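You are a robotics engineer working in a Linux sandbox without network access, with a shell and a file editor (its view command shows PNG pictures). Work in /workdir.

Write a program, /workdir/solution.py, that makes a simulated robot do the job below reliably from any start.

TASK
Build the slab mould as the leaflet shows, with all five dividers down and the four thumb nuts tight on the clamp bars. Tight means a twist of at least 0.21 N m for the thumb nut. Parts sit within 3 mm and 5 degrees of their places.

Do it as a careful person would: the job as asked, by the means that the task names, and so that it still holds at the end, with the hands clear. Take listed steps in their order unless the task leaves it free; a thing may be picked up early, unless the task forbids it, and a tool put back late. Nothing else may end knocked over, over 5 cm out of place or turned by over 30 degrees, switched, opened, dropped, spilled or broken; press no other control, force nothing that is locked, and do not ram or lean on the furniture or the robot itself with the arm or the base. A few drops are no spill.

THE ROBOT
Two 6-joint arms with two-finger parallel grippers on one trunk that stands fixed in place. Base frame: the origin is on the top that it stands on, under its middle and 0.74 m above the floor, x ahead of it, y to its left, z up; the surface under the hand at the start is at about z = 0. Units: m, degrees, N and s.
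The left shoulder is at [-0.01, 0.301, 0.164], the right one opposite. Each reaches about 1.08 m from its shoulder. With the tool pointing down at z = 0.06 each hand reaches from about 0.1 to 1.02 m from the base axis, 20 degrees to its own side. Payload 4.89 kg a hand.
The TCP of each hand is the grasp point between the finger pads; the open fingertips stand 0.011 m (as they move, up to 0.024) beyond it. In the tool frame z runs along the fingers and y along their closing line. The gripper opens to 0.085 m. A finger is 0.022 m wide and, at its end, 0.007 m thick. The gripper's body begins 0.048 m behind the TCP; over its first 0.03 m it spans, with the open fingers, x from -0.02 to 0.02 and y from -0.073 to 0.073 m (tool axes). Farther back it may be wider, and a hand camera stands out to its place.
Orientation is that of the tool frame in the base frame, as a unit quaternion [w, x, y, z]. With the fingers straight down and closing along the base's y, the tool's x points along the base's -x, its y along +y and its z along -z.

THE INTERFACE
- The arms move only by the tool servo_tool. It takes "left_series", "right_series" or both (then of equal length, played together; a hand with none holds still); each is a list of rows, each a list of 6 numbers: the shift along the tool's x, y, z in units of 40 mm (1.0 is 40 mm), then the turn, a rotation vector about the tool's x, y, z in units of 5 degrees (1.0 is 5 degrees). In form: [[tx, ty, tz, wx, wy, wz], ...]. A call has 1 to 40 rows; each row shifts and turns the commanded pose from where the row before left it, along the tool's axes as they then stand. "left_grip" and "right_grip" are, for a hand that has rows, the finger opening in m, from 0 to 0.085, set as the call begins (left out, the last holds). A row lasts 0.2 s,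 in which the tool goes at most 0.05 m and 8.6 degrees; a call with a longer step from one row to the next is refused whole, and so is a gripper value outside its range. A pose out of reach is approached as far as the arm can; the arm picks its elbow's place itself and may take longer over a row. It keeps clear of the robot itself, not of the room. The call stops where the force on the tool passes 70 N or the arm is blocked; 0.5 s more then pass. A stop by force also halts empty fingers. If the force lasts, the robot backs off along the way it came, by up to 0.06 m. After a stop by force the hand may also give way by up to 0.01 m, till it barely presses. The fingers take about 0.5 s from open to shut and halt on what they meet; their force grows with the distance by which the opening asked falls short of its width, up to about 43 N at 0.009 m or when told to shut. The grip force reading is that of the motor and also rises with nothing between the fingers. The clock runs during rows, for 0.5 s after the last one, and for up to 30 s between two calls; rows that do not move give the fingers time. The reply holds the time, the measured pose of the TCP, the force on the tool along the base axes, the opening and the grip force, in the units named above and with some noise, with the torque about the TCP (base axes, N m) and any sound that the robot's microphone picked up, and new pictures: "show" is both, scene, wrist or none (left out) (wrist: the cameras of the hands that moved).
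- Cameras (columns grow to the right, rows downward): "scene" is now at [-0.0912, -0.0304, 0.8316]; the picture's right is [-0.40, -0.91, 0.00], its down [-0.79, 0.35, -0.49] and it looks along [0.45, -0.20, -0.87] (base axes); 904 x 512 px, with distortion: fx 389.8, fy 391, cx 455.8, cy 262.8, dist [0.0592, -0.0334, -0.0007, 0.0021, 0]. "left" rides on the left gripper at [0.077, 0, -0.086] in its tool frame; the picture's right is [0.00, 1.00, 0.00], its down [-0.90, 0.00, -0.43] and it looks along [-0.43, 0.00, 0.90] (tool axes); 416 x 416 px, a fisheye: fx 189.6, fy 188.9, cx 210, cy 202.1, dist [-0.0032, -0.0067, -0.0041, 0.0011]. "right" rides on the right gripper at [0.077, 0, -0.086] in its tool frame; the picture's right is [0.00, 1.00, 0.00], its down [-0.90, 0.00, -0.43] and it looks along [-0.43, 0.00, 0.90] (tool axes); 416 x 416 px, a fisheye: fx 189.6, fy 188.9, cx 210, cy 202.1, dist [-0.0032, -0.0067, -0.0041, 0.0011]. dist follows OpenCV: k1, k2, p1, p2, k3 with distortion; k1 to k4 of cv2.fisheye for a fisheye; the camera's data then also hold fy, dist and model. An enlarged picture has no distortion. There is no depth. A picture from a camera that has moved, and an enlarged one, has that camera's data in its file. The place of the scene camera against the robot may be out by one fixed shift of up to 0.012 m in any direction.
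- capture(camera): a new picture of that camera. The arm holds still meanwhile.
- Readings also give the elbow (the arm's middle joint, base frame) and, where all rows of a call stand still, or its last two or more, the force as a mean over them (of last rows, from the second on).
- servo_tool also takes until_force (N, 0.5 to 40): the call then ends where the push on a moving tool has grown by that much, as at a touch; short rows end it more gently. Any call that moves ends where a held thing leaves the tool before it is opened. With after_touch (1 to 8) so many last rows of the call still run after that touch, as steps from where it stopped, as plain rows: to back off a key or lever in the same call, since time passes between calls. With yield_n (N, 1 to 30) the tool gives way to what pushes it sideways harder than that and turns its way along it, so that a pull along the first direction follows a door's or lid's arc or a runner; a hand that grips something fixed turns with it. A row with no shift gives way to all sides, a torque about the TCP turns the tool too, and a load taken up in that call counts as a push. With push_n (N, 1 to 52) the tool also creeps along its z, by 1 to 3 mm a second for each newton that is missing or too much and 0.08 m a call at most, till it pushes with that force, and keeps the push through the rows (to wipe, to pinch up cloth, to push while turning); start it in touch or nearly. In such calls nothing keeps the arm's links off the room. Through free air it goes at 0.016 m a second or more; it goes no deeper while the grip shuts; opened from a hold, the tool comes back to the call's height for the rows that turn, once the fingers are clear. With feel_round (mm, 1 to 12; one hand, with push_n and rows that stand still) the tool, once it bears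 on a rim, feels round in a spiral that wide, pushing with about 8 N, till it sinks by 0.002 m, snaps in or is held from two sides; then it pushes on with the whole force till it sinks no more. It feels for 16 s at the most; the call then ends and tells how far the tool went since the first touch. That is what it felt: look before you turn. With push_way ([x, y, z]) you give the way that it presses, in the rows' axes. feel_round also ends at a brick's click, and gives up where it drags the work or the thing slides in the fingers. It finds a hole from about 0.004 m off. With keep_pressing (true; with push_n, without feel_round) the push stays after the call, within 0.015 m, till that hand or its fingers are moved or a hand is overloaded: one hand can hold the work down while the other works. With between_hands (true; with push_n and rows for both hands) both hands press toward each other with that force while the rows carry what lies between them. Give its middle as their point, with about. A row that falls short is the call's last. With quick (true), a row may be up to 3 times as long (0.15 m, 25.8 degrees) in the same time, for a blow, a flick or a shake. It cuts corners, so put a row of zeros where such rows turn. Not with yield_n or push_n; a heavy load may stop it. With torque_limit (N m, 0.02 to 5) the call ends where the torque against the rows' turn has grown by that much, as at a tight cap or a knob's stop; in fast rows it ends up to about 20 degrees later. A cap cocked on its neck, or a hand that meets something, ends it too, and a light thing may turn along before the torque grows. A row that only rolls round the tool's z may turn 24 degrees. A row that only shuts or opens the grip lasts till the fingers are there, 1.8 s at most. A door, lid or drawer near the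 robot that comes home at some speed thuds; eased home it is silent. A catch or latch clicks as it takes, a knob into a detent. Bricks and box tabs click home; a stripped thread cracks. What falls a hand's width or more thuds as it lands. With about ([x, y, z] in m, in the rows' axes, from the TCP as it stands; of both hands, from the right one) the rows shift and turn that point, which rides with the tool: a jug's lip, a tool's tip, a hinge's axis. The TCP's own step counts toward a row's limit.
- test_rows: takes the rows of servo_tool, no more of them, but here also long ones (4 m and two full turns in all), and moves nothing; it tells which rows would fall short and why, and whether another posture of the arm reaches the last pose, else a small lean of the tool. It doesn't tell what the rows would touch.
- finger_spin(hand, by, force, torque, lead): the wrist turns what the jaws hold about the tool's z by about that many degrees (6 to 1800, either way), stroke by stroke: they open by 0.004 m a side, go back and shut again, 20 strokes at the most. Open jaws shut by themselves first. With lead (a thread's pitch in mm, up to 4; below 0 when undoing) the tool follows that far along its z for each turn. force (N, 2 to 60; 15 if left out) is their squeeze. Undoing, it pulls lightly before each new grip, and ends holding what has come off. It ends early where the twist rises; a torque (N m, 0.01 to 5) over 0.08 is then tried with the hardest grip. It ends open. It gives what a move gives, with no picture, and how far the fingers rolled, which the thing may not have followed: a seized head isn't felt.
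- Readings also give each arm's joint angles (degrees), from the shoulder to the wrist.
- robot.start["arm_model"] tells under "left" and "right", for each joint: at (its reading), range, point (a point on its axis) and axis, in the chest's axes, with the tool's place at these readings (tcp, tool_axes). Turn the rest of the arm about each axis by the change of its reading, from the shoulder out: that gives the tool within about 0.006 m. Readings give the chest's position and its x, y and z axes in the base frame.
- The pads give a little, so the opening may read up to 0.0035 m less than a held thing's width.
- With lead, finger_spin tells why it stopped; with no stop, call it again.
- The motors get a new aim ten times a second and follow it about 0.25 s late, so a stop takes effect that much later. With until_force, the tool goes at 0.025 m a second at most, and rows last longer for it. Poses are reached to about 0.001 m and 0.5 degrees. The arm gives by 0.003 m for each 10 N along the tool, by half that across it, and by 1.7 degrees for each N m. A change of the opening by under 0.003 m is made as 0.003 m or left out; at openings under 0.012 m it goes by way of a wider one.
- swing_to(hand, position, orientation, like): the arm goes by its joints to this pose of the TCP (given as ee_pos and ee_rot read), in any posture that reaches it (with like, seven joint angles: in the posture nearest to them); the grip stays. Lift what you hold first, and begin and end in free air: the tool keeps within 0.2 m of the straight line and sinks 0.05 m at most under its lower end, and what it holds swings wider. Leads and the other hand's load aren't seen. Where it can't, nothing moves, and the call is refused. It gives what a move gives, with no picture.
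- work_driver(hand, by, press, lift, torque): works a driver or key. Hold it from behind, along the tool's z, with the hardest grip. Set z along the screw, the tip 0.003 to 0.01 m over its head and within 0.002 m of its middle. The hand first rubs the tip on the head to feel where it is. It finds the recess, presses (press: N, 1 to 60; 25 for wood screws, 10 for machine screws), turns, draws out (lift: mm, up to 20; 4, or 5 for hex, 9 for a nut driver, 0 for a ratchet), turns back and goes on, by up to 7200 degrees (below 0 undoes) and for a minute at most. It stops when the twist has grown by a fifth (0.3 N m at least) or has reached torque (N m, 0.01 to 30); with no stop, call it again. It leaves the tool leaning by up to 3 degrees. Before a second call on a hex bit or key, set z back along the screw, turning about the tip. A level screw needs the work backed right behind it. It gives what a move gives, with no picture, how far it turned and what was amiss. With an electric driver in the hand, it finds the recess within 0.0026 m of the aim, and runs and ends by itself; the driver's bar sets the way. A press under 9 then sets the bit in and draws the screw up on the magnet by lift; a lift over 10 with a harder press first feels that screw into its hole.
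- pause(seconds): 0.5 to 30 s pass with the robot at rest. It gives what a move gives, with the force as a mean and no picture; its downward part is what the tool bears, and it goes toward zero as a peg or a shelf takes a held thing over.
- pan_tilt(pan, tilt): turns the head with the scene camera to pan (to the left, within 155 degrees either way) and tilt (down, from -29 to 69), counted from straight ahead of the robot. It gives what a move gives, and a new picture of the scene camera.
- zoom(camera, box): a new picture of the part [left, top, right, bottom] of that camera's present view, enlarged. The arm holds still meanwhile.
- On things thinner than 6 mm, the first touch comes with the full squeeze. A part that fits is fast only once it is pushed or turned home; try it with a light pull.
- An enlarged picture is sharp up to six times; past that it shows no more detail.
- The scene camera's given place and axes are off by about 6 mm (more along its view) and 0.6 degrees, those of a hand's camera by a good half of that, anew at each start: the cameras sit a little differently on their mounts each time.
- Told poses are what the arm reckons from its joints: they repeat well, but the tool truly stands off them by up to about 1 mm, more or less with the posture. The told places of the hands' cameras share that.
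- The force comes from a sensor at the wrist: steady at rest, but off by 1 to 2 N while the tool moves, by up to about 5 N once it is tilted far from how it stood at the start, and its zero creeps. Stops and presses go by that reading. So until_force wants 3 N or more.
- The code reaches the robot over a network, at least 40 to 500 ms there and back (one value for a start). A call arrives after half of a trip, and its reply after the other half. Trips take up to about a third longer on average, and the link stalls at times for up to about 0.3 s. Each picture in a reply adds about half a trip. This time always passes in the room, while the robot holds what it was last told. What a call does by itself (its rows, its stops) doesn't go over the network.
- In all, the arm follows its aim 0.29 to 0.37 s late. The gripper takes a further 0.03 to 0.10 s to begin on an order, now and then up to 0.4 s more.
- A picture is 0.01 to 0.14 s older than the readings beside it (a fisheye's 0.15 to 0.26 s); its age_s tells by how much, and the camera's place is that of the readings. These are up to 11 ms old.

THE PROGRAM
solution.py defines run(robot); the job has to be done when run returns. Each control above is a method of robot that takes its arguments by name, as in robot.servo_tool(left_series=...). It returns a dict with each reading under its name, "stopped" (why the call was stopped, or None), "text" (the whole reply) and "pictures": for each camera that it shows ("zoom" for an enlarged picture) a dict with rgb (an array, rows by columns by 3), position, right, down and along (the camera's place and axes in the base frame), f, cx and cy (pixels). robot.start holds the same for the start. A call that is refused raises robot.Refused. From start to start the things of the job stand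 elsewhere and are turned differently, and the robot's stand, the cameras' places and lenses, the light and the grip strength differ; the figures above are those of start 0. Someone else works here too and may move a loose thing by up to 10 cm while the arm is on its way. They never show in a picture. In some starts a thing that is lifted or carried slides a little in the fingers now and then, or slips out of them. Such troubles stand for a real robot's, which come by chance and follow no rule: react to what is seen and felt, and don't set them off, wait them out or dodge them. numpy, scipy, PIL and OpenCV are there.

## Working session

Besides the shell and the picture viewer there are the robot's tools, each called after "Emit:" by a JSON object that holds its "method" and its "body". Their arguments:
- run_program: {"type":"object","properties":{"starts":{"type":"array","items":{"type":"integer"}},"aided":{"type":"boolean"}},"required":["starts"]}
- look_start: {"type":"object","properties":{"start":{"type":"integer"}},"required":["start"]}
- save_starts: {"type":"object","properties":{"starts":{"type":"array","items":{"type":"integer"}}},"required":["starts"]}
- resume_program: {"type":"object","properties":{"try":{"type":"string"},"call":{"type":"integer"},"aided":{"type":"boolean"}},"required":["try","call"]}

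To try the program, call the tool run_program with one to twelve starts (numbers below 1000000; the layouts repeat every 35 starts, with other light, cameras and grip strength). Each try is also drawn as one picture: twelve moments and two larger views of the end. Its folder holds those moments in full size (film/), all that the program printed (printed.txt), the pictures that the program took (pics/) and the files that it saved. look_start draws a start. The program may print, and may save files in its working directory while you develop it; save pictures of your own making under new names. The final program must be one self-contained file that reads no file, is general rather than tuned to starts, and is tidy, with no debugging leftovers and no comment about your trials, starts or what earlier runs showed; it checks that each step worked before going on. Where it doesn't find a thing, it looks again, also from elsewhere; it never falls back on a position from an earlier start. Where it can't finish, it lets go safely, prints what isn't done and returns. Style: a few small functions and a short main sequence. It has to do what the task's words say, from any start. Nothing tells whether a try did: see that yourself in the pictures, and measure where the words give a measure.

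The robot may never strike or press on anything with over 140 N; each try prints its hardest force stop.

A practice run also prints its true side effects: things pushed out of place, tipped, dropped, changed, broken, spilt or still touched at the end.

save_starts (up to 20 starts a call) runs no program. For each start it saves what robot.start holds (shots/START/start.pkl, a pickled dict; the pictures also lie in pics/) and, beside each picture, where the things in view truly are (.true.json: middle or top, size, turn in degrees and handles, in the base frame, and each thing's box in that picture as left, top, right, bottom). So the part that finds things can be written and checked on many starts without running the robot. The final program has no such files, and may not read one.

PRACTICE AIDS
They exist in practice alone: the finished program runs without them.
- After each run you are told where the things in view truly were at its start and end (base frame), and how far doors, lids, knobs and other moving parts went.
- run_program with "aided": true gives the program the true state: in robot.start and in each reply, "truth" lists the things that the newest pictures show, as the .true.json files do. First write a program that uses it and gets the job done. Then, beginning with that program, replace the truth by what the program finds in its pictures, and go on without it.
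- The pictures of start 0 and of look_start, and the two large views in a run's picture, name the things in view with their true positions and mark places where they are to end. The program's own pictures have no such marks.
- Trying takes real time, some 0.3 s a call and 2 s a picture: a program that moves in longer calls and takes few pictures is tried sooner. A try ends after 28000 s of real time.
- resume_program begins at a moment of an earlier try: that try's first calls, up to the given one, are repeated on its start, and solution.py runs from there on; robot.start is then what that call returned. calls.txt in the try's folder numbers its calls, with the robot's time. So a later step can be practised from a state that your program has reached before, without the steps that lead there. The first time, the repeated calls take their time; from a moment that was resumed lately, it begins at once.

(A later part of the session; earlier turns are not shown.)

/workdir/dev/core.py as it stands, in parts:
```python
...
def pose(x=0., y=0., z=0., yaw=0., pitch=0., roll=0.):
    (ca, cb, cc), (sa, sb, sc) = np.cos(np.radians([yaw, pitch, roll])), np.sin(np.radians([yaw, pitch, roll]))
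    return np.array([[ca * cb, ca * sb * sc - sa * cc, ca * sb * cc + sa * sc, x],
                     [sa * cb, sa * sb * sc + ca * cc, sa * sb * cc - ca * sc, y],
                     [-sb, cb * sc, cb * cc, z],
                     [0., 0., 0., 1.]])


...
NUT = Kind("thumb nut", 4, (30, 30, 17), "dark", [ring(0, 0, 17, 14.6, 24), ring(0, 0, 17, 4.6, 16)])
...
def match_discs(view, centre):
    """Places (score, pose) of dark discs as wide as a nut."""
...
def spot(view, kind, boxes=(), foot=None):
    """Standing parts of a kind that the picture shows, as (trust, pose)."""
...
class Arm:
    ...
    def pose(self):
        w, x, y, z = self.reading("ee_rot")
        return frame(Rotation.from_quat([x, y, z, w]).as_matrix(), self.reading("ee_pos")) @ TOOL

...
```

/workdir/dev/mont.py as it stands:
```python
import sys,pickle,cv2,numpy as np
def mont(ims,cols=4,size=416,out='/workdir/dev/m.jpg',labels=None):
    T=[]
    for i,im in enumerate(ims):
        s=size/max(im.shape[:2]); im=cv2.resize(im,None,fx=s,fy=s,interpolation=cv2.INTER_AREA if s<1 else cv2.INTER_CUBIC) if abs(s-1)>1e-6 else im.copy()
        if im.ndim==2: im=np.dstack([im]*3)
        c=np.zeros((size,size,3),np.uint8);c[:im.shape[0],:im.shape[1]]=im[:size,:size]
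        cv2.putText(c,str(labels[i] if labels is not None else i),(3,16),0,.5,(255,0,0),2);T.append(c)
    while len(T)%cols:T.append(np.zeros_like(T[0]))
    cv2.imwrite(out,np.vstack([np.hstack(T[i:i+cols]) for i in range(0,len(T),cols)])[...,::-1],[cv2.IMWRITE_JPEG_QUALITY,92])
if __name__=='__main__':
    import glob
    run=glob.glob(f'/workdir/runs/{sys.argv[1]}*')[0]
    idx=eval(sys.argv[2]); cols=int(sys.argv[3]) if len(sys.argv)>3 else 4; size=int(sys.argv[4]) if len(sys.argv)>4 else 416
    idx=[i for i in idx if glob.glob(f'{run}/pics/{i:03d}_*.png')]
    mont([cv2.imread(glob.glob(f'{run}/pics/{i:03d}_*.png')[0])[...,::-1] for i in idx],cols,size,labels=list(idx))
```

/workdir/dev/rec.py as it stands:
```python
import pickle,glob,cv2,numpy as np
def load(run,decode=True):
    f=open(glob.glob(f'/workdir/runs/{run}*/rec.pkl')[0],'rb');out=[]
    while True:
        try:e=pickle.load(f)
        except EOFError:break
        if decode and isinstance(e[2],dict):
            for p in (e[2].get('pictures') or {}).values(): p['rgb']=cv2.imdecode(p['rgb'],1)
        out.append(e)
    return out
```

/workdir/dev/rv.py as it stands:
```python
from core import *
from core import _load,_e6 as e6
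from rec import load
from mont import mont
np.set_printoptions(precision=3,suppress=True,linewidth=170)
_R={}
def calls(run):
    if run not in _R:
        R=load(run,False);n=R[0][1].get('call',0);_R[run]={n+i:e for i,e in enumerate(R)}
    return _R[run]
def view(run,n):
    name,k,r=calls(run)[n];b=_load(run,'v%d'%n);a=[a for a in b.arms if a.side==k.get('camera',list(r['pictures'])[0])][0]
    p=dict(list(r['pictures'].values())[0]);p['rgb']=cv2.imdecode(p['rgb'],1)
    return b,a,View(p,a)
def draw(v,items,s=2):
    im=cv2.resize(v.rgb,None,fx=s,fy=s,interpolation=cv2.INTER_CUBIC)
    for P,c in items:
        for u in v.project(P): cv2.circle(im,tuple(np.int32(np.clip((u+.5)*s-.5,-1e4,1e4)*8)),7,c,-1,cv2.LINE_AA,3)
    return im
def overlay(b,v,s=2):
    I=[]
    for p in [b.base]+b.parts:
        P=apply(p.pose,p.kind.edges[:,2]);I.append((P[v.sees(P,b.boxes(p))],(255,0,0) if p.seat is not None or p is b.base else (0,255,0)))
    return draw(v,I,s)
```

```bash
cd /workdir; cut -c1-215 runs/023*/o.txt | sed -n 1,118p
```

```text
===== clamp bar call 262 t 491.9 cpu 0
> move_aside clamp bar[300.8 -648.2 0.0 | -0.4 0.0 0.0]
> inspect grip 2.3 right clamp bar[300.8 -648.2 0.0 | -0.4 0.0 0.0] hand[0.0 3.5 30.1 | 0.0 0.0 -12.0] o38
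   # 263 t496 R 10 grip=0.06 [301.4 -627.1 113.6 | -0.5 -0.0 -11.9] F -0.1 0.7 1.0 M -0.07 0.01 0.01 w60.0  
   # 264 t497 R 1 LOOK [301.4 -627.1 113.6 | -0.5 -0.0 -12.0] F 0.0 0.69 0.9 M -0.08 0.03 0.01 w60.0  
      confirm clamp bar[300.5 -647.6 0.0 | -0.4 0.0 0.0] 0.93
> take grip 2.2 right clamp bar[300.5 -647.6 0.0 | -0.4 0.0 0.0] hand[0.0 3.5 30.1 | 0.0 0.0 -12.0] o38
   # 265 t499 R 2 grip=0.038 [301.2 -636.1 69.8 | -0.5 -0.0 -11.9] F -0.2 1.2 0.9 M -0.1 -0.04 0.02 w37.9  
   # 266 t502 R 1 until_force=6 [300.8 -643.8 30.0 | -0.5 -0.0 -11.9] F 0.4 0.7 0.6 M -0.07 0.06 0.02 w37.9  
   # 267 t503 R 1 LOOK [300.8 -643.8 30.1 | -0.5 -0.0 -12.0] F -0.02 0.84 0.83 M -0.08 -0.02 0.03 w37.9  
      confirm clamp bar[300.4 -647.6 0.0 | -0.6 0.0 0.0] 0.92
   # 268 t504 R 1 grip=0.0 [300.8 -643.8 30.2 | -0.5 -0.0 -12.0] F 0.01 0.78 1.03 M -0.07 0.02 0.01 w24.4  
   # 269 t505 R 1 LOOK [300.9 -643.8 30.2 | -0.5 -0.0 -12.0] F 0.01 0.91 1.26 M -0.12 0.01 0.04 w24.4  
   # 270 t507 R 3  [301.3 -626.7 113.4 | -0.5 -0.0 -12.0] F -0.1 0.6 -0.5 M -0.08 -0.01 0.02 w24.4  
> set_down grip 2.2 right clamp bar[300.4 -647.6 0.0 | -0.6 0.0 0.0] hand[0.0 3.5 30.1 | 0.0 0.0 -12.0] o38 [360.0 -620.0 0.0 | -0.4 0.0 0.0]
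   # 271 t509 R 5  [361.5 -617.1 155.2 | -0.5 -0.0 -12.0] F 0.0 1.1 0.3 M -0.1 0.0 0.01 w24.4  
   # 272 t510 R 2  [360.7 -616.6 60.9 | -0.4 -0.2 -12.0] F -0.1 0.4 0.6 M -0.01 -0.02 0.02 w24.4  
   # 273 t513 R 1 until_force=5 [360.6 -616.9 30.2 | -0.5 -0.0 -11.9] F 0.0 0.5 0.9 M -0.06 -0.06 0.01 w24.4 STOP touch 
   # 274 t514 R 1 LOOK [360.6 -617.0 30.2 | -0.5 -0.0 -12.0] F -0.11 0.81 1.13 M -0.05 -0.08 0.02 w24.4  
   # 275 t515 R 1 grip=0.038 [360.6 -617.0 30.1 | -0.5 -0.0 -12.0] F -0.13 0.7 0.84 M -0.07 -0.02 0.02 w38.4  
   # 276 t516 R 1  [360.5 -607.3 74.1 | -0.4 -0.2 -12.0] F 0.0 0.4 -0.2 M -0.04 0.02 0.0 w38.4  
   # 277 t518 R 1 grip=0.06 [360.7 -599.1 113.4 | -0.4 -0.2 -12.0] F 0.3 0.6 -0.3 M -0.08 0.05 0.0 w60.4  
===== clamp bar call 277 t 517.9 cpu 2
> inspect grip 0.3 right clamp bar[360.0 -620.0 0.0 | -0.4 0.0 0.0] hand[0.0 0.0 27.5 | 0.0 0.0 0.0] o38
   # 278 t520 R 4 grip=0.06 [360.6 -620.2 113.3 | -0.3 -0.0 -0.1] F 0.0 0.5 0.8 M -0.05 0.03 -0.01 w60.4  
   # 279 t521 R 1 LOOK [360.5 -620.3 112.5 | -0.3 -0.0 -0.1] F -0.18 0.26 0.62 M 0.01 0.02 -0.01 w60.4  
      confirm clamp bar[360.4 -621.3 0.0 | -0.5 0.0 0.0] 1.00
> take grip 0.3 right clamp bar[360.4 -621.3 0.0 | -0.5 0.0 0.0] hand[0.0 0.0 27.5 | 0.0 0.0 0.0] o38
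   # 280 t522 R 2 grip=0.038 [360.8 -621.3 67.4 | -0.3 -0.0 -0.1] F 0.2 0.5 1.5 M -0.06 0.04 0.0 w38.4  
   # 281 t525 R 1 until_force=6 [360.9 -621.5 27.6 | -0.3 -0.0 -0.1] F 0.1 0.6 0.8 M -0.08 0.03 0.01 w38.4  
   # 282 t526 R 1 LOOK [360.9 -621.5 27.7 | -0.3 -0.0 -0.1] F -0.21 0.65 0.67 M -0.07 -0.03 0.01 w38.4  
      confirm clamp bar[360.3 -621.0 0.0 | -0.5 0.0 0.0] 1.00
   # 283 t528 R 1 grip=0.0 [360.9 -621.4 27.7 | -0.3 -0.0 -0.1] F -0.2 0.76 1.02 M -0.07 -0.02 0.0 w24.0  
   # 284 t529 R 1 LOOK [360.9 -621.5 27.7 | -0.3 -0.0 -0.1] F -0.15 0.72 0.96 M -0.03 -0.04 0.01 w24.0  
   # 285 t530 R 3  [360.7 -621.5 112.9 | -0.3 -0.0 -0.2] F 0.1 0.5 -0.6 M -0.05 0.04 -0.02 w24.0  
> build_in plan 0.6 slot1 turn180 grip 0.3 right clamp bar[360.3 -621.0 0.0 | -0.5 0.0 0.0] hand[0.0 0.0 27.5 | 0.0 0.0 0.0] o38
   # 286 t535 R 19  [321.3 -29.0 152.7 | -1.9 0.1 -0.0] F -0.5 0.1 0.2 M -0.02 -0.06 0.01 w24.0  
   # 287 t536 R 1  [319.9 -69.1 131.6 | -1.9 0.1 -0.0] F 0.1 1.3 0.1 M -0.2 0.06 0.01 w24.0  
   # 288 t537 R 1 LOOK [319.7 -69.0 131.5 | -1.9 0.1 -0.0] F 0.17 1.12 0.1 M -0.16 0.06 0.01 w24.0  
      hold [-0.2 0.5 -27.1 | 0.1 0.1 0.0] 1.00
      mould 0.96 [316.3 -151.8 0.0 | 87.8 0.0 0.0] s1(-0.3 -1.4 -0.3) s0(0.3 -0.4 -0.3) l0(1.2 -0.1 -0.2) l1(1.0 0.8 -0.2) e1(-0.6 -0.3 -0.4) e0(0.1 1.1 0.1)
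      err [0.0 -39.7 7.4 | 0.2 0.2 -0.0]
   # 289 t538 R 1  [320.6 -29.9 124.4 | -1.9 0.1 -0.1] F 0.0 -0.2 -0.1 M 0.06 0.03 0.02 w24.0  
   # 290 t540 R 1 LOOK [320.8 -30.2 124.6 | -1.9 0.1 -0.0] F 0.05 -0.05 -0.08 M 0.02 0.03 0.02 w24.0  
      hold [-0.4 0.2 -27.6 | -0.0 0.1 -0.0] 0.92
      err [-0.5 -1.1 -0.0 | 0.1 0.2 -0.0]
   # 291 t541 R 1  [321.1 -29.1 124.4 | -1.9 0.1 -0.0] F -0.3 -0.3 -0.5 M 0.05 -0.02 0.0 w24.0  
   # 292 t542 R 1 LOOK [321.1 -29.1 124.4 | -1.9 0.1 -0.0] F -0.16 -0.19 -0.34 M 0.07 0.01 0.01 w24.0  
      hold [-0.5 0.3 -27.7 | -0.0 0.1 -0.0] 0.96
      err [-0.3 0.0 -0.3 | 0.1 0.2 -0.0]
   # 293 t543 R 1 until_force=6 [321.2 -29.2 116.4 | -2.1 0.1 -0.0] F -0.1 0.7 0.5 M 0.01 0.01 -0.04 w24.0  
   # 294 t544 R 1 LOOK [321.3 -29.1 116.4 | -2.1 0.1 -0.0] F -0.24 0.74 0.34 M 0.03 0.01 -0.04 w24.0  
   # 295 t547 R 1 until_force=7 [321.4 -28.8 93.7 | -2.1 -0.2 -0.1] F 0.0 0.7 1.1 M -0.08 -0.02 0.03 w24.0 STOP touch 
   # 296 t548 R 1 LOOK [321.5 -28.8 93.6 | -2.1 -0.2 -0.1] F -0.03 0.53 1.31 M -0.07 -0.05 0.02 w24.0  
   # 297 t549 R 1 grip=0.038 [321.6 -28.8 93.6 | -2.1 0.3 -0.0] F 0.11 0.34 0.82 M -0.03 0.04 0.0 w37.9  
   # 298 t550 R 1  [321.3 -29.1 138.4 | -2.1 0.2 0.1] F -0.1 0.2 -0.2 M -0.04 -0.01 0.0 w37.9  
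   # 299 t551 R 1 grip=0.06 [320.9 -29.1 178.5 | -2.1 0.2 0.1] F 0.0 1.1 0.1 M -0.14 0.03 -0.02 w60.0  
   # 300 t552 R 1 LOOK [321.0 -29.0 178.3 | -2.1 0.2 -0.0] F 0.14 0.9 0.08 M -0.11 0.08 -0.02 w60.0  
      mould 0.97 [316.0 -151.8 0.0 | 87.8 0.0 0.0] s1(0.2 -1.3 -0.3) s0(0.1 -0.6 -0.4) l0(1.3 -0.1 -0.3) l1(0.9 0.9 -0.2) e1(-0.6 -0.3 -0.4) e0(0.1 1.1 0.1)
===== thumb nut call 300 t 552.3 cpu 3
> inspect grip 0.1 right thumb nut[552.9 243.5 0.0 | -0.0 0.0 0.0] hand[0.0 0.0 29.0 | 45.0 0.0 0.0] o44
   # 301 t556 R 9 grip=0.06 [553.7 242.8 113.8 | 44.9 0.1 0.0] F 0.9 0.5 0.4 M -0.06 0.15 0.01 w60.0  
   # 302 t557 R 1 LOOK [553.5 242.8 113.9 | 44.8 -0.0 0.1] F 0.67 0.37 0.48 M -0.04 0.16 0.01 w60.0  
      confirm thumb nut[542.8 184.0 0.0 | -0.0 0.0 0.0] 0.93
   # 303 t558 R 4 grip=0.085 [553.8 243.1 247.8 | 44.8 -0.0 0.1] F 0.2 0.3 0.0 M -0.05 0.06 0.01 w84.8  
   # 304 t560 R 1 LOOK [553.7 243.2 248.5 | 44.8 -0.0 0.1] F 0.22 0.29 -0.11 M -0.08 0.04 0.01 w84.8  
      confirm thumb nut[552.3 244.7 0.0 | -0.0 0.0 0.0] 0.95
> take grip 0.1 right thumb nut[552.3 244.7 0.0 | -0.0 0.0 0.0] hand[0.0 0.0 29.0 | 45.0 0.0 0.0] o44
   # 305 t562 R 4  [553.2 244.1 113.5 | 44.8 -0.0 0.1] F 0.3 0.1 0.9 M -0.02 0.05 0.02 w84.8  
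   # 306 t563 R 2 grip=0.044 [553.0 244.4 68.6 | 44.8 -0.0 0.1] F 0.1 0.2 0.7 M -0.02 0.02 0.01 w43.9  
   # 307 t565 R 1 until_force=6 [553.2 243.9 28.3 | 44.8 -0.0 0.1] F 0.5 0.0 1.4 M 0.01 0.11 0.01 w43.9  
   # 308 t566 R 1 LOOK [553.2 243.9 28.4 | 44.8 -0.0 0.1] F 0.38 -0.01 1.14 M -0.02 0.11 0.0 w43.9  
      confirm thumb nut[552.7 246.4 0.0 | -0.0 0.0 0.0] 1.00
   # 309 t568 R 1 grip=0.0 [553.2 243.9 28.4 | 44.8 -0.0 0.1] F 0.41 -0.05 1.19 M -0.02 0.07 0.01 w30.4  
   # 310 t569 R 1 LOOK [553.2 243.9 28.4 | 44.8 -0.0 0.1] F 0.45 -0.04 1.22 M 0.01 0.1 0.01 w30.4  
   # 311 t571 R 3  [553.2 243.8 112.8 | 44.8 -0.0 0.1] F 0.1 0.6 -0.1 M -0.09 0.03 -0.01 w30.4  
> build_in plan 0.5 slot2 turn320 grip 0.1 right thumb nut[552.7 246.4 0.0 | -0.0 0.0 0.0] hand[0.0 0.0 29.0 | 45.0 0.0 0.0] o44
   # 312 t573 R 9  [419.3 -34.6 152.8 | 47.8 0.2 0.1] F 0.0 0.6 0.1 M -0.07 0.04 0.01 w30.4  
   # 313 t574 R 1  [449.1 -61.1 132.3 | 47.8 0.1 0.2] F -0.5 0.5 0.2 M -0.07 -0.06 0.0 w30.4  
   # 314 t576 R 1 LOOK [449.2 -61.0 132.2 | 47.8 0.1 0.0] F -0.42 0.36 0.27 M -0.08 -0.03 0.01 w30.4  
      hold [1.5 0.8 -28.1 | -0.0 -0.0 -0.0] 0.97
      mould 0.95 [315.7 -151.3 0.0 | 87.9 0.0 0.0] s1(0.2 -1.3 -0.3) s0(0.0 -0.5 -0.3) l0(1.2 -0.1 -0.3) l1(1.1 0.9 -0.2) e1(-0.6 -0.3 -0.4) e0(0.1 1.1 0.1)
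      err [0.2 -40.8 7.1 | -0.1 0.2 0.1]
   # 315 t577 R 1  [418.7 -33.7 125.1 | 47.8 0.1 0.0] F -0.4 0.6 0.0 M -0.08 -0.05 0.0 w30.4  
   # 316 t578 R 1 LOOK [419.1 -34.1 125.3 | 47.8 0.1 0.0] F -0.03 0.5 0.3 M -0.08 0.02 0.0 w30.4  
      hold [1.5 0.8 -28.1 | 0.0 -0.0 -0.0] 0.94
      err [-0.1 -0.4 0.2 | -0.1 0.2 0.1]
   # 317 t579 R 1 until_force=4 [419.0 -33.8 119.7 | 47.8 0.1 0.0] F 0.1 1.1 0.3 M -0.05 0.02 0.0 w30.4 STOP touch 
   # 318 t586 R 3 push_n=8 feel_round=3 [420.2 -33.8 113.4 | 47.6 0.2 -0.2] F 0.61 2.0 7.07 M 0.0 -0.01 0.0 w30.0 STOP it sank and bears again, or is held from two sides EXTRA {'the right tool went since the first t
   # 319 t654 R 0 by=1800 lead=1.25 torque=0.3 [419.7 -33.4 109.2 | -121.9 -0.0 0.3] F -0.23 0.26 0.17 M -0.01 -0.02 0.0 w44.9  EXTRA {'fingers rolled': 1070.0, 'strokes': 7}
   # 320 t718 R 0 by=1800 lead=1.25 torque=0.3 [419.5 -33.5 105.4 | -121.4 -0.4 -0.7] F -0.18 0.61 -0.14 M -0.11 -0.01 0.02 w44.9  EXTRA {'fingers rolled': 900.0, 'strokes': 6}
   # 321 t754 R 0 by=1800 lead=1.25 torque=0.3 [420.3 -33.5 104.7 | 3.9 0.6 0.0] F -0.41 0.38 0.0 M -0.07 -0.04 0.0 w44.9 STOP the twist at the wrist rose to the torque asked for EXTRA {'fingers rolled': 213.0, 'str
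   # 322 t754 R 1 grip=0.044 [420.3 -33.5 104.7 | 3.9 0.6 0.0] F -0.43 0.39 -0.04 M -0.05 -0.07 -0.01 w44.9  
   # 323 t756 R 1  [420.3 -33.3 149.7 | 3.9 0.5 0.1] F 0.5 1.0 -0.7 M -0.13 0.1 0.0 w44.9  
   # 324 t757 R 1 grip=0.06 [420.6 -33.1 189.9 | 3.9 0.5 0.1] F -0.7 0.5 -0.1 M -0.06 -0.06 0.01 w60.0  
   # 325 t758 R 1 LOOK [420.9 -33.2 189.5 | 3.9 0.6 0.0] F -0.43 0.63 -0.23 M -0.05 0.05 0.0 w60.0  
      mould 0.97 [316.2 -151.6 0.0 | 87.8 0.0 0.0] s1(-0.3 -1.3 -0.3) s0(0.1 -0.5 -0.3) l0(1.1 -0.0 -0.2) l1(1.3 0.9 -0.1) e1(-0.6 -0.3 -0.4) e0(0.1 1.1 0.1)
===== thumb nut call 325 t 757.8 cpu 4
> inspect grip 0.1 right thumb nut[492.5 -469.9 0.0 | 0.0 0.0 0.0] hand[0.0 0.0 29.0 | -30.0 0.0 0.0] o44
   # 326 t762 R 12 grip=0.06 [493.2 -469.5 114.1 | -29.8 -0.0 -0.1] F -0.5 0.5 0.8 M -0.06 -0.06 0.03 w60.0  
   # 327 t763 R 1 LOOK [493.3 -469.1 114.0 | -29.8 -0.1 0.0] F -0.25 0.36 0.79 M -0.08 0.0 0.01 w60.0  
      confirm thumb nut[536.5 -386.3 0.0 | -0.0 0.0 0.0] 0.97
      confirm thumb nut[493.9 -470.3 0.0 | -0.0 0.0 0.0] 1.00
> take grip 0.1 right thumb nut[493.9 -470.3 0.0 | -0.0 0.0 0.0] hand[0.0 0.0 29.0 | -30.0 0.0 0.0] o44
   # 328 t764 R 2 grip=0.044 [494.5 -469.5 69.1 | -29.8 -0.1 0.0] F -0.2 0.3 0.6 M -0.06 -0.01 0.02 w43.9  
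   # 329 t767 R 1 until_force=6 [494.9 -469.7 28.8 | -29.8 -0.1 0.0] F -0.2 0.4 0.3 M -0.04 0.01 0.01 w43.9  
   # 330 t768 R 1 LOOK [495.0 -469.8 29.0 | -29.8 -0.1 0.0] F -0.07 0.5 0.29 M -0.05 0.05 0.01 w43.9  
      confirm thumb nut[494.6 -470.6 0.0 | -0.0 0.0 0.0] 0.90
   # 331 t770 R 1 grip=0.0 [495.0 -469.7 29.0 | -29.8 -0.1 0.0] F -0.1 0.54 0.35 M 0.0 0.03 0.0 w30.0  
   # 332 t771 R 1 LOOK [495.0 -469.8 29.0 | -29.8 -0.1 0.0] F -0.09 0.46 0.28 M -0.07 0.06 0.01 w30.0  
   # 333 t773 R 3  [494.5 -469.6 114.2 | -29.8 -0.1 0.0] F -0.3 1.1 -0.6 M -0.13 -0.01 -0.01 w30.0  
> build_in plan 0.5 slot0 turn280 grip 0.1 right thumb nut[494.6 -470.6 0.0 | -0.0 0.0 0.0] hand[0.0 0.0 29.0 | -30.0 0.0 0.0] o44
   # 334 t775 R 7  [410.8 -278.1 154.1 | 7.6 -0.2 0.1] F -0.7 0.1 0.2 M -0.02 -0.06 0.01 w30.0  
   # 335 t776 R 1  [404.6 -238.0 132.6 | 7.6 -0.2 -0.0] F -0.1 -0.6 -0.2 M 0.09 0.0 0.0 w30.0  
   # 336 t777 R 1 LOOK [404.8 -238.2 132.7 | 7.6 -0.2 0.1] F -0.07 -0.5 -0.07 M 0.07 0.03 0.01 w30.0  
      hold [1.5 0.4 -30.2 | -0.0 0.1 -0.0] 0.97
      mould 0.98 [315.6 -151.6 0.0 | 87.8 0.0 0.0] s1(0.0 -1.3 -0.3) s0(0.0 -0.4 -0.4) l0(1.0 -0.2 -0.1) l1(1.0 1.0 -0.1) e1(-0.6 -0.3 -0.4) e0(0.1 1.1 0.1)
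      err [2.1 40.8 5.5 | -0.2 -0.1 0.1]
```

```bash
cd /workdir; tail -n +119 runs/023*/o.txt | grep -E "by=|mould|=====|feel|until_force=4|hold|!!|END" | cut -c1-190; cd dev; python3 -c "
from rv import *
print(calls('023')[321][2]['text'][:900]); print(calls('023')[318][2]['text'][:500])
ims=[]
for n in (302,304,308,314,325,336):
    b,a,v=view('023',n); ims.append(overlay(b,v))
    if n==302: print([(t,e6(T)) for t,T in spot(v,NUT,b.room)], [(t,e6(T)) for t,T in match_discs(v,pose(.38,v.told[1,3],.01))])
cv2.imwrite('m.jpg',cv2.resize(np.vstack([np.hstack(ims[:3]),np.hstack(ims[3:])]),None,fx=.6,fy=.6,interpolation=cv2.INTER_AREA)[...,::-1])
"
```

```text
      hold [2.0 0.3 -30.9 | -0.0 0.2 -0.0] 0.91
      hold [2.4 0.3 -31.4 | -0.0 0.3 -0.0] 0.94
   # 341 t784 R 1 until_force=4 [407.6 -278.6 120.3 | 7.6 -0.2 0.1] F -0.5 1.3 1.6 M -0.13 -0.11 0.01 w29.5 STOP touch 
   # 342 t787 R 3 push_n=8 feel_round=3 [409.3 -278.8 113.9 | 7.6 -0.2 -0.1] F -1.12 0.23 6.84 M 0.01 0.03 0.01 w29.5 STOP it sank and bears again, or is held from two sides EXTRA {'the righ
   # 343 t853 R 0 by=1800 lead=1.25 torque=0.3 [407.3 -279.4 110.1 | -152.5 -0.5 -0.4] F -0.88 0.46 0.11 M -0.05 -0.1 0.0 w43.9  EXTRA {'fingers rolled': 1060.0, 'strokes': 7}
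   # 344 t915 R 0 by=1800 lead=1.25 torque=0.3 [405.5 -280.2 106.4 | -152.8 -0.3 -0.4] F 0.01 0.37 0.47 M -0.02 -0.04 0.0 w43.9  EXTRA {'fingers rolled': 900.0, 'strokes': 6}
   # 345 t950 R 0 by=1800 lead=1.25 torque=0.3 [406.3 -280.6 106.2 | 14.1 1.0 0.5] F -0.85 0.37 -0.28 M -0.07 -0.09 0.02 w42.0 STOP the twist at the wrist rose to the torque asked for EXTRA 
      mould 0.98 [314.2 -152.5 0.0 | 87.3 0.0 0.0] s1(-0.1 -1.3 -0.3) s0(0.2 -0.5 -0.3) l0(1.1 -0.2 -0.1) l1(1.0 0.9 -0.0) e1(-0.6 -0.3 -0.4) e0(0.1 1.1 0.1)
===== thumb nut call 349 t 955.9 cpu 5
      hold [1.9 0.3 -29.0 | 0.0 0.0 0.0] 1.00
      mould 0.99 [314.6 -151.8 0.0 | 87.3 0.0 0.0] s1(-0.1 -1.4 -0.4) s0(0.4 -0.4 -0.1) l0(1.2 -0.2 -0.1) l1(1.1 0.9 -0.1) e1(-0.6 -0.3 -0.4) e0(0.1 1.1 0.1)
      hold [2.0 0.3 -29.1 | 0.0 0.1 0.0] 1.00
   # 363 t978 R 1 until_force=4 [220.9 -25.5 120.3 | 67.2 0.1 -0.1] F -0.2 0.3 1.2 M 0.0 -0.05 0.01 w30.0 STOP touch 
   # 364 t982 R 3 push_n=8 feel_round=3 [221.6 -23.9 113.9 | 67.2 -0.5 -0.1] F -1.52 0.2 6.67 M -0.07 -0.12 0.0 w29.5 STOP it sank and bears again, or is held from two sides EXTRA {'the righ
   # 365 t1046 R 0 by=1800 lead=1.25 torque=0.3 [221.0 -24.8 110.2 | -102.9 -0.3 0.0] F -1.08 0.35 0.54 M -0.1 -0.13 0.01 w44.4  EXTRA {'fingers rolled': 1070.0, 'strokes': 7}
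   # 366 t1107 R 0 by=1800 lead=1.25 torque=0.3 [218.8 -25.8 107.8 | -102.9 -0.5 -0.7] F -0.26 0.87 -0.36 M -0.17 -0.08 0.01 w44.4  EXTRA {'fingers rolled': 900.0, 'strokes': 6}
   # 367 t1142 R 0 by=1800 lead=1.25 torque=0.3 [219.2 -25.9 107.3 | 24.6 0.9 0.3] F -0.57 0.62 -0.22 M -0.07 -0.05 0.0 w44.9 STOP the twist at the wrist rose to the torque asked for EXTRA {
      mould 0.91 [313.8 -153.6 0.0 | 87.8 0.0 0.0] s1(-0.3 -1.4 -0.2) s0(0.6 -0.9 -0.1) l0(1.2 -0.3 -0.1) l1(1.1 0.7 -0.0) e1(-0.6 -0.3 -0.4) e0(0.1 1.1 0.1)
===== thumb nut call 371 t 1146.6 cpu 6
      hold [0.6 0.8 -29.7 | 0.0 0.0 0.0] 0.97
      mould 0.97 [312.9 -153.7 0.0 | 87.8 0.0 0.0] s1(-0.1 -1.2 -0.3) s0(0.4 -0.6 -0.1) l0(1.2 -0.3 -0.0) l1(1.0 0.7 -0.1) e1(-0.6 -0.3 -0.4) e0(0.1 1.1 0.1)
      hold [1.0 1.0 -30.2 | 0.0 0.1 -0.0] 0.97
      hold [1.2 0.9 -30.5 | 0.0 0.1 -0.0] 0.97
      hold [1.6 1.0 -30.8 | 0.0 0.1 -0.0] 0.97
   # 390 t1180 L 1 until_force=4 [207.7 -272.7 120.3 | -52.1 -0.2 0.1] F -0.5 0.3 0.3 M -0.01 -0.08 0.01 w30.0 STOP touch 
   # 391 t1198 L 3 push_n=8 feel_round=3 [203.2 -266.6 113.0 | -48.9 -0.3 -0.0] F -1.86 -0.14 7.41 M -0.06 0.04 0.03 w29.3  EXTRA {'the left tool went since the first touch': [-0.0047, 0.006
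   # 392 t1264 L 0 by=1800 lead=1.25 torque=0.3 [202.0 -265.1 111.3 | 141.7 0.3 0.0] F -1.19 0.19 1.01 M 0.0 -0.11 0.04 w43.7  EXTRA {'fingers rolled': 1070.0, 'strokes': 7}
   # 393 t1327 L 0 by=1800 lead=1.25 torque=0.3 [201.3 -264.0 108.0 | 142.1 0.1 0.4] F -1.05 -0.14 1.11 M 0.01 -0.11 0.03 w42.8  EXTRA {'fingers rolled': 900.0, 'strokes': 6}
   # 394 t1360 L 0 by=1800 lead=1.25 torque=0.3 [201.0 -264.0 107.7 | -64.0 -0.5 0.0] F -1.24 0.24 1.15 M -0.07 -0.14 0.04 w42.0 STOP the twist at the wrist rose to the torque asked for EXTR
      mould 0.92 [309.5 -149.3 0.0 | 85.9 0.0 0.0] s1(-0.1 -1.1 -0.4) s0(0.3 -0.7 -0.2) l0(1.2 -0.3 -0.1) l1(1.1 0.7 -0.1) e1(-0.6 -0.3 -0.4) e0(0.1 1.1 0.1)
END t 1364.8 cpu 6
time_s: 753.5
left_ee_pos: [0.2693, 0.0573, 0.6205]
left_ee_rot: [0.001, 0.342, 0.94, -0.002]
left_wrist_force: [-0.4, 0.8, 0.6]
left_mean force: [-0.56, 0.5, 0.43]
left_moment: [-0.12, -0.04, 0.01]
left_gripper_width: 0.06
left_finger_force: 0.1
left_joint angles: [41.3, 2.0, 0.0, 43.8, 46.0, 89.9, 1.3]
left_elbow: [0.0669, 0.4051, 0.5891]
right_ee_pos: [0.4203, -0.0335, 0.1047]
right_ee_rot: [-0.005, -0.034, 0.999, 0.0]
right_wrist_force: [-0.3, 0.4, 0.0]
right_mean force: [-0.41, 0.38, 0.0]
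right_moment: [-0.07, -0.04, 0.0]
right_gripper_width: 0.0449
right_finger_force: 0.1
right_joint angles: [32.2, 13.1, 0.0, 113.0, 125.5, 89.7, 28.3]
right_elbow: [0.137, -0.3631, 0.5781]
chest position: [-0.0, -0.0001, 0.1641]
chest axes: [[1.0, 0.0, 0.0], [0.0, 1.0, 0.0], [0.0, 0.0, 1.0]]
head pan, tilt: [-11.9, 61.9]
fingers rolled: 213.0
strokes: 4
stopped: the twist at the wrist rose to the to
time_s: 586.3
left_ee_pos: [0.2692, 0.0574, 0.6205]
left_ee_rot: [0.001, 0.342, 0.94, -0.002]
left_wrist_force: [0.0, 0.4, 0.8]
left_mean force: [0.11, 0.33, 0.8]
left_moment: [-0.06, 0.01, 0.02]
left_gripper_width: 0.06
left_finger_force: 0.1
left_joint angles: [41.3, 2.0, 0.0, 43.8, 46.0, 89.9, 1.3]
left_elbow: [0.066, 0.4049, 0.5891]
right_ee_pos: [0.4202, -0.0338, 0.1134]
right_ee_rot: [-0.001, -0.404, 0.915, -0.002]
right_wrist_force: [0.4, -0.3, 1.5]
right_mean force: [0.61, 2.0, 7.07]
rig
[(np.float64(0.9144085013648249), '[543.0 184.0 0.0 | -0.0 0.0 0.0]'), (np.float64(0.3903827235865139), '[545.6 237.8 0.0 | -0.0 0.0 0.0]'), (np.float64(0.3509362147031492), '[315.8 412.5 0.0 | -0.0 0.0 0.0]'), (np.float64(0.37376310720653616), '[312.1 359.1 0.0 | 0.0 0.0 0.0]')] [(1.0, '[544.0 180.0 10.0 | 0.0 0.0 0.0]'), (0.8481167554855347, '[726.0 8.0 10.0 | 0.0 0.0 0.0]'), (0.8027702569961548, '[550.0 240.0 10.0 | 0.0 0.0 0.0]'), (0.7132844924926758, '[312.0 410.0 10.0 | 0.0 0.0 0.0]'), (0.7007086277008057, '[310.0 356.0 10.0 | 0.0 0.0 0.0]'), (0.6996252536773682, '[664.0 28.0 10.0 | 0.0 0.0 0.0]'), (0.4962724447250366, '[720.0 94.0 10.0 | 0.0 0.0 0.0]'), (0.4566919207572937, '[728.0 142.0 10.0 | 0.0 0.0 0.0]')]
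```

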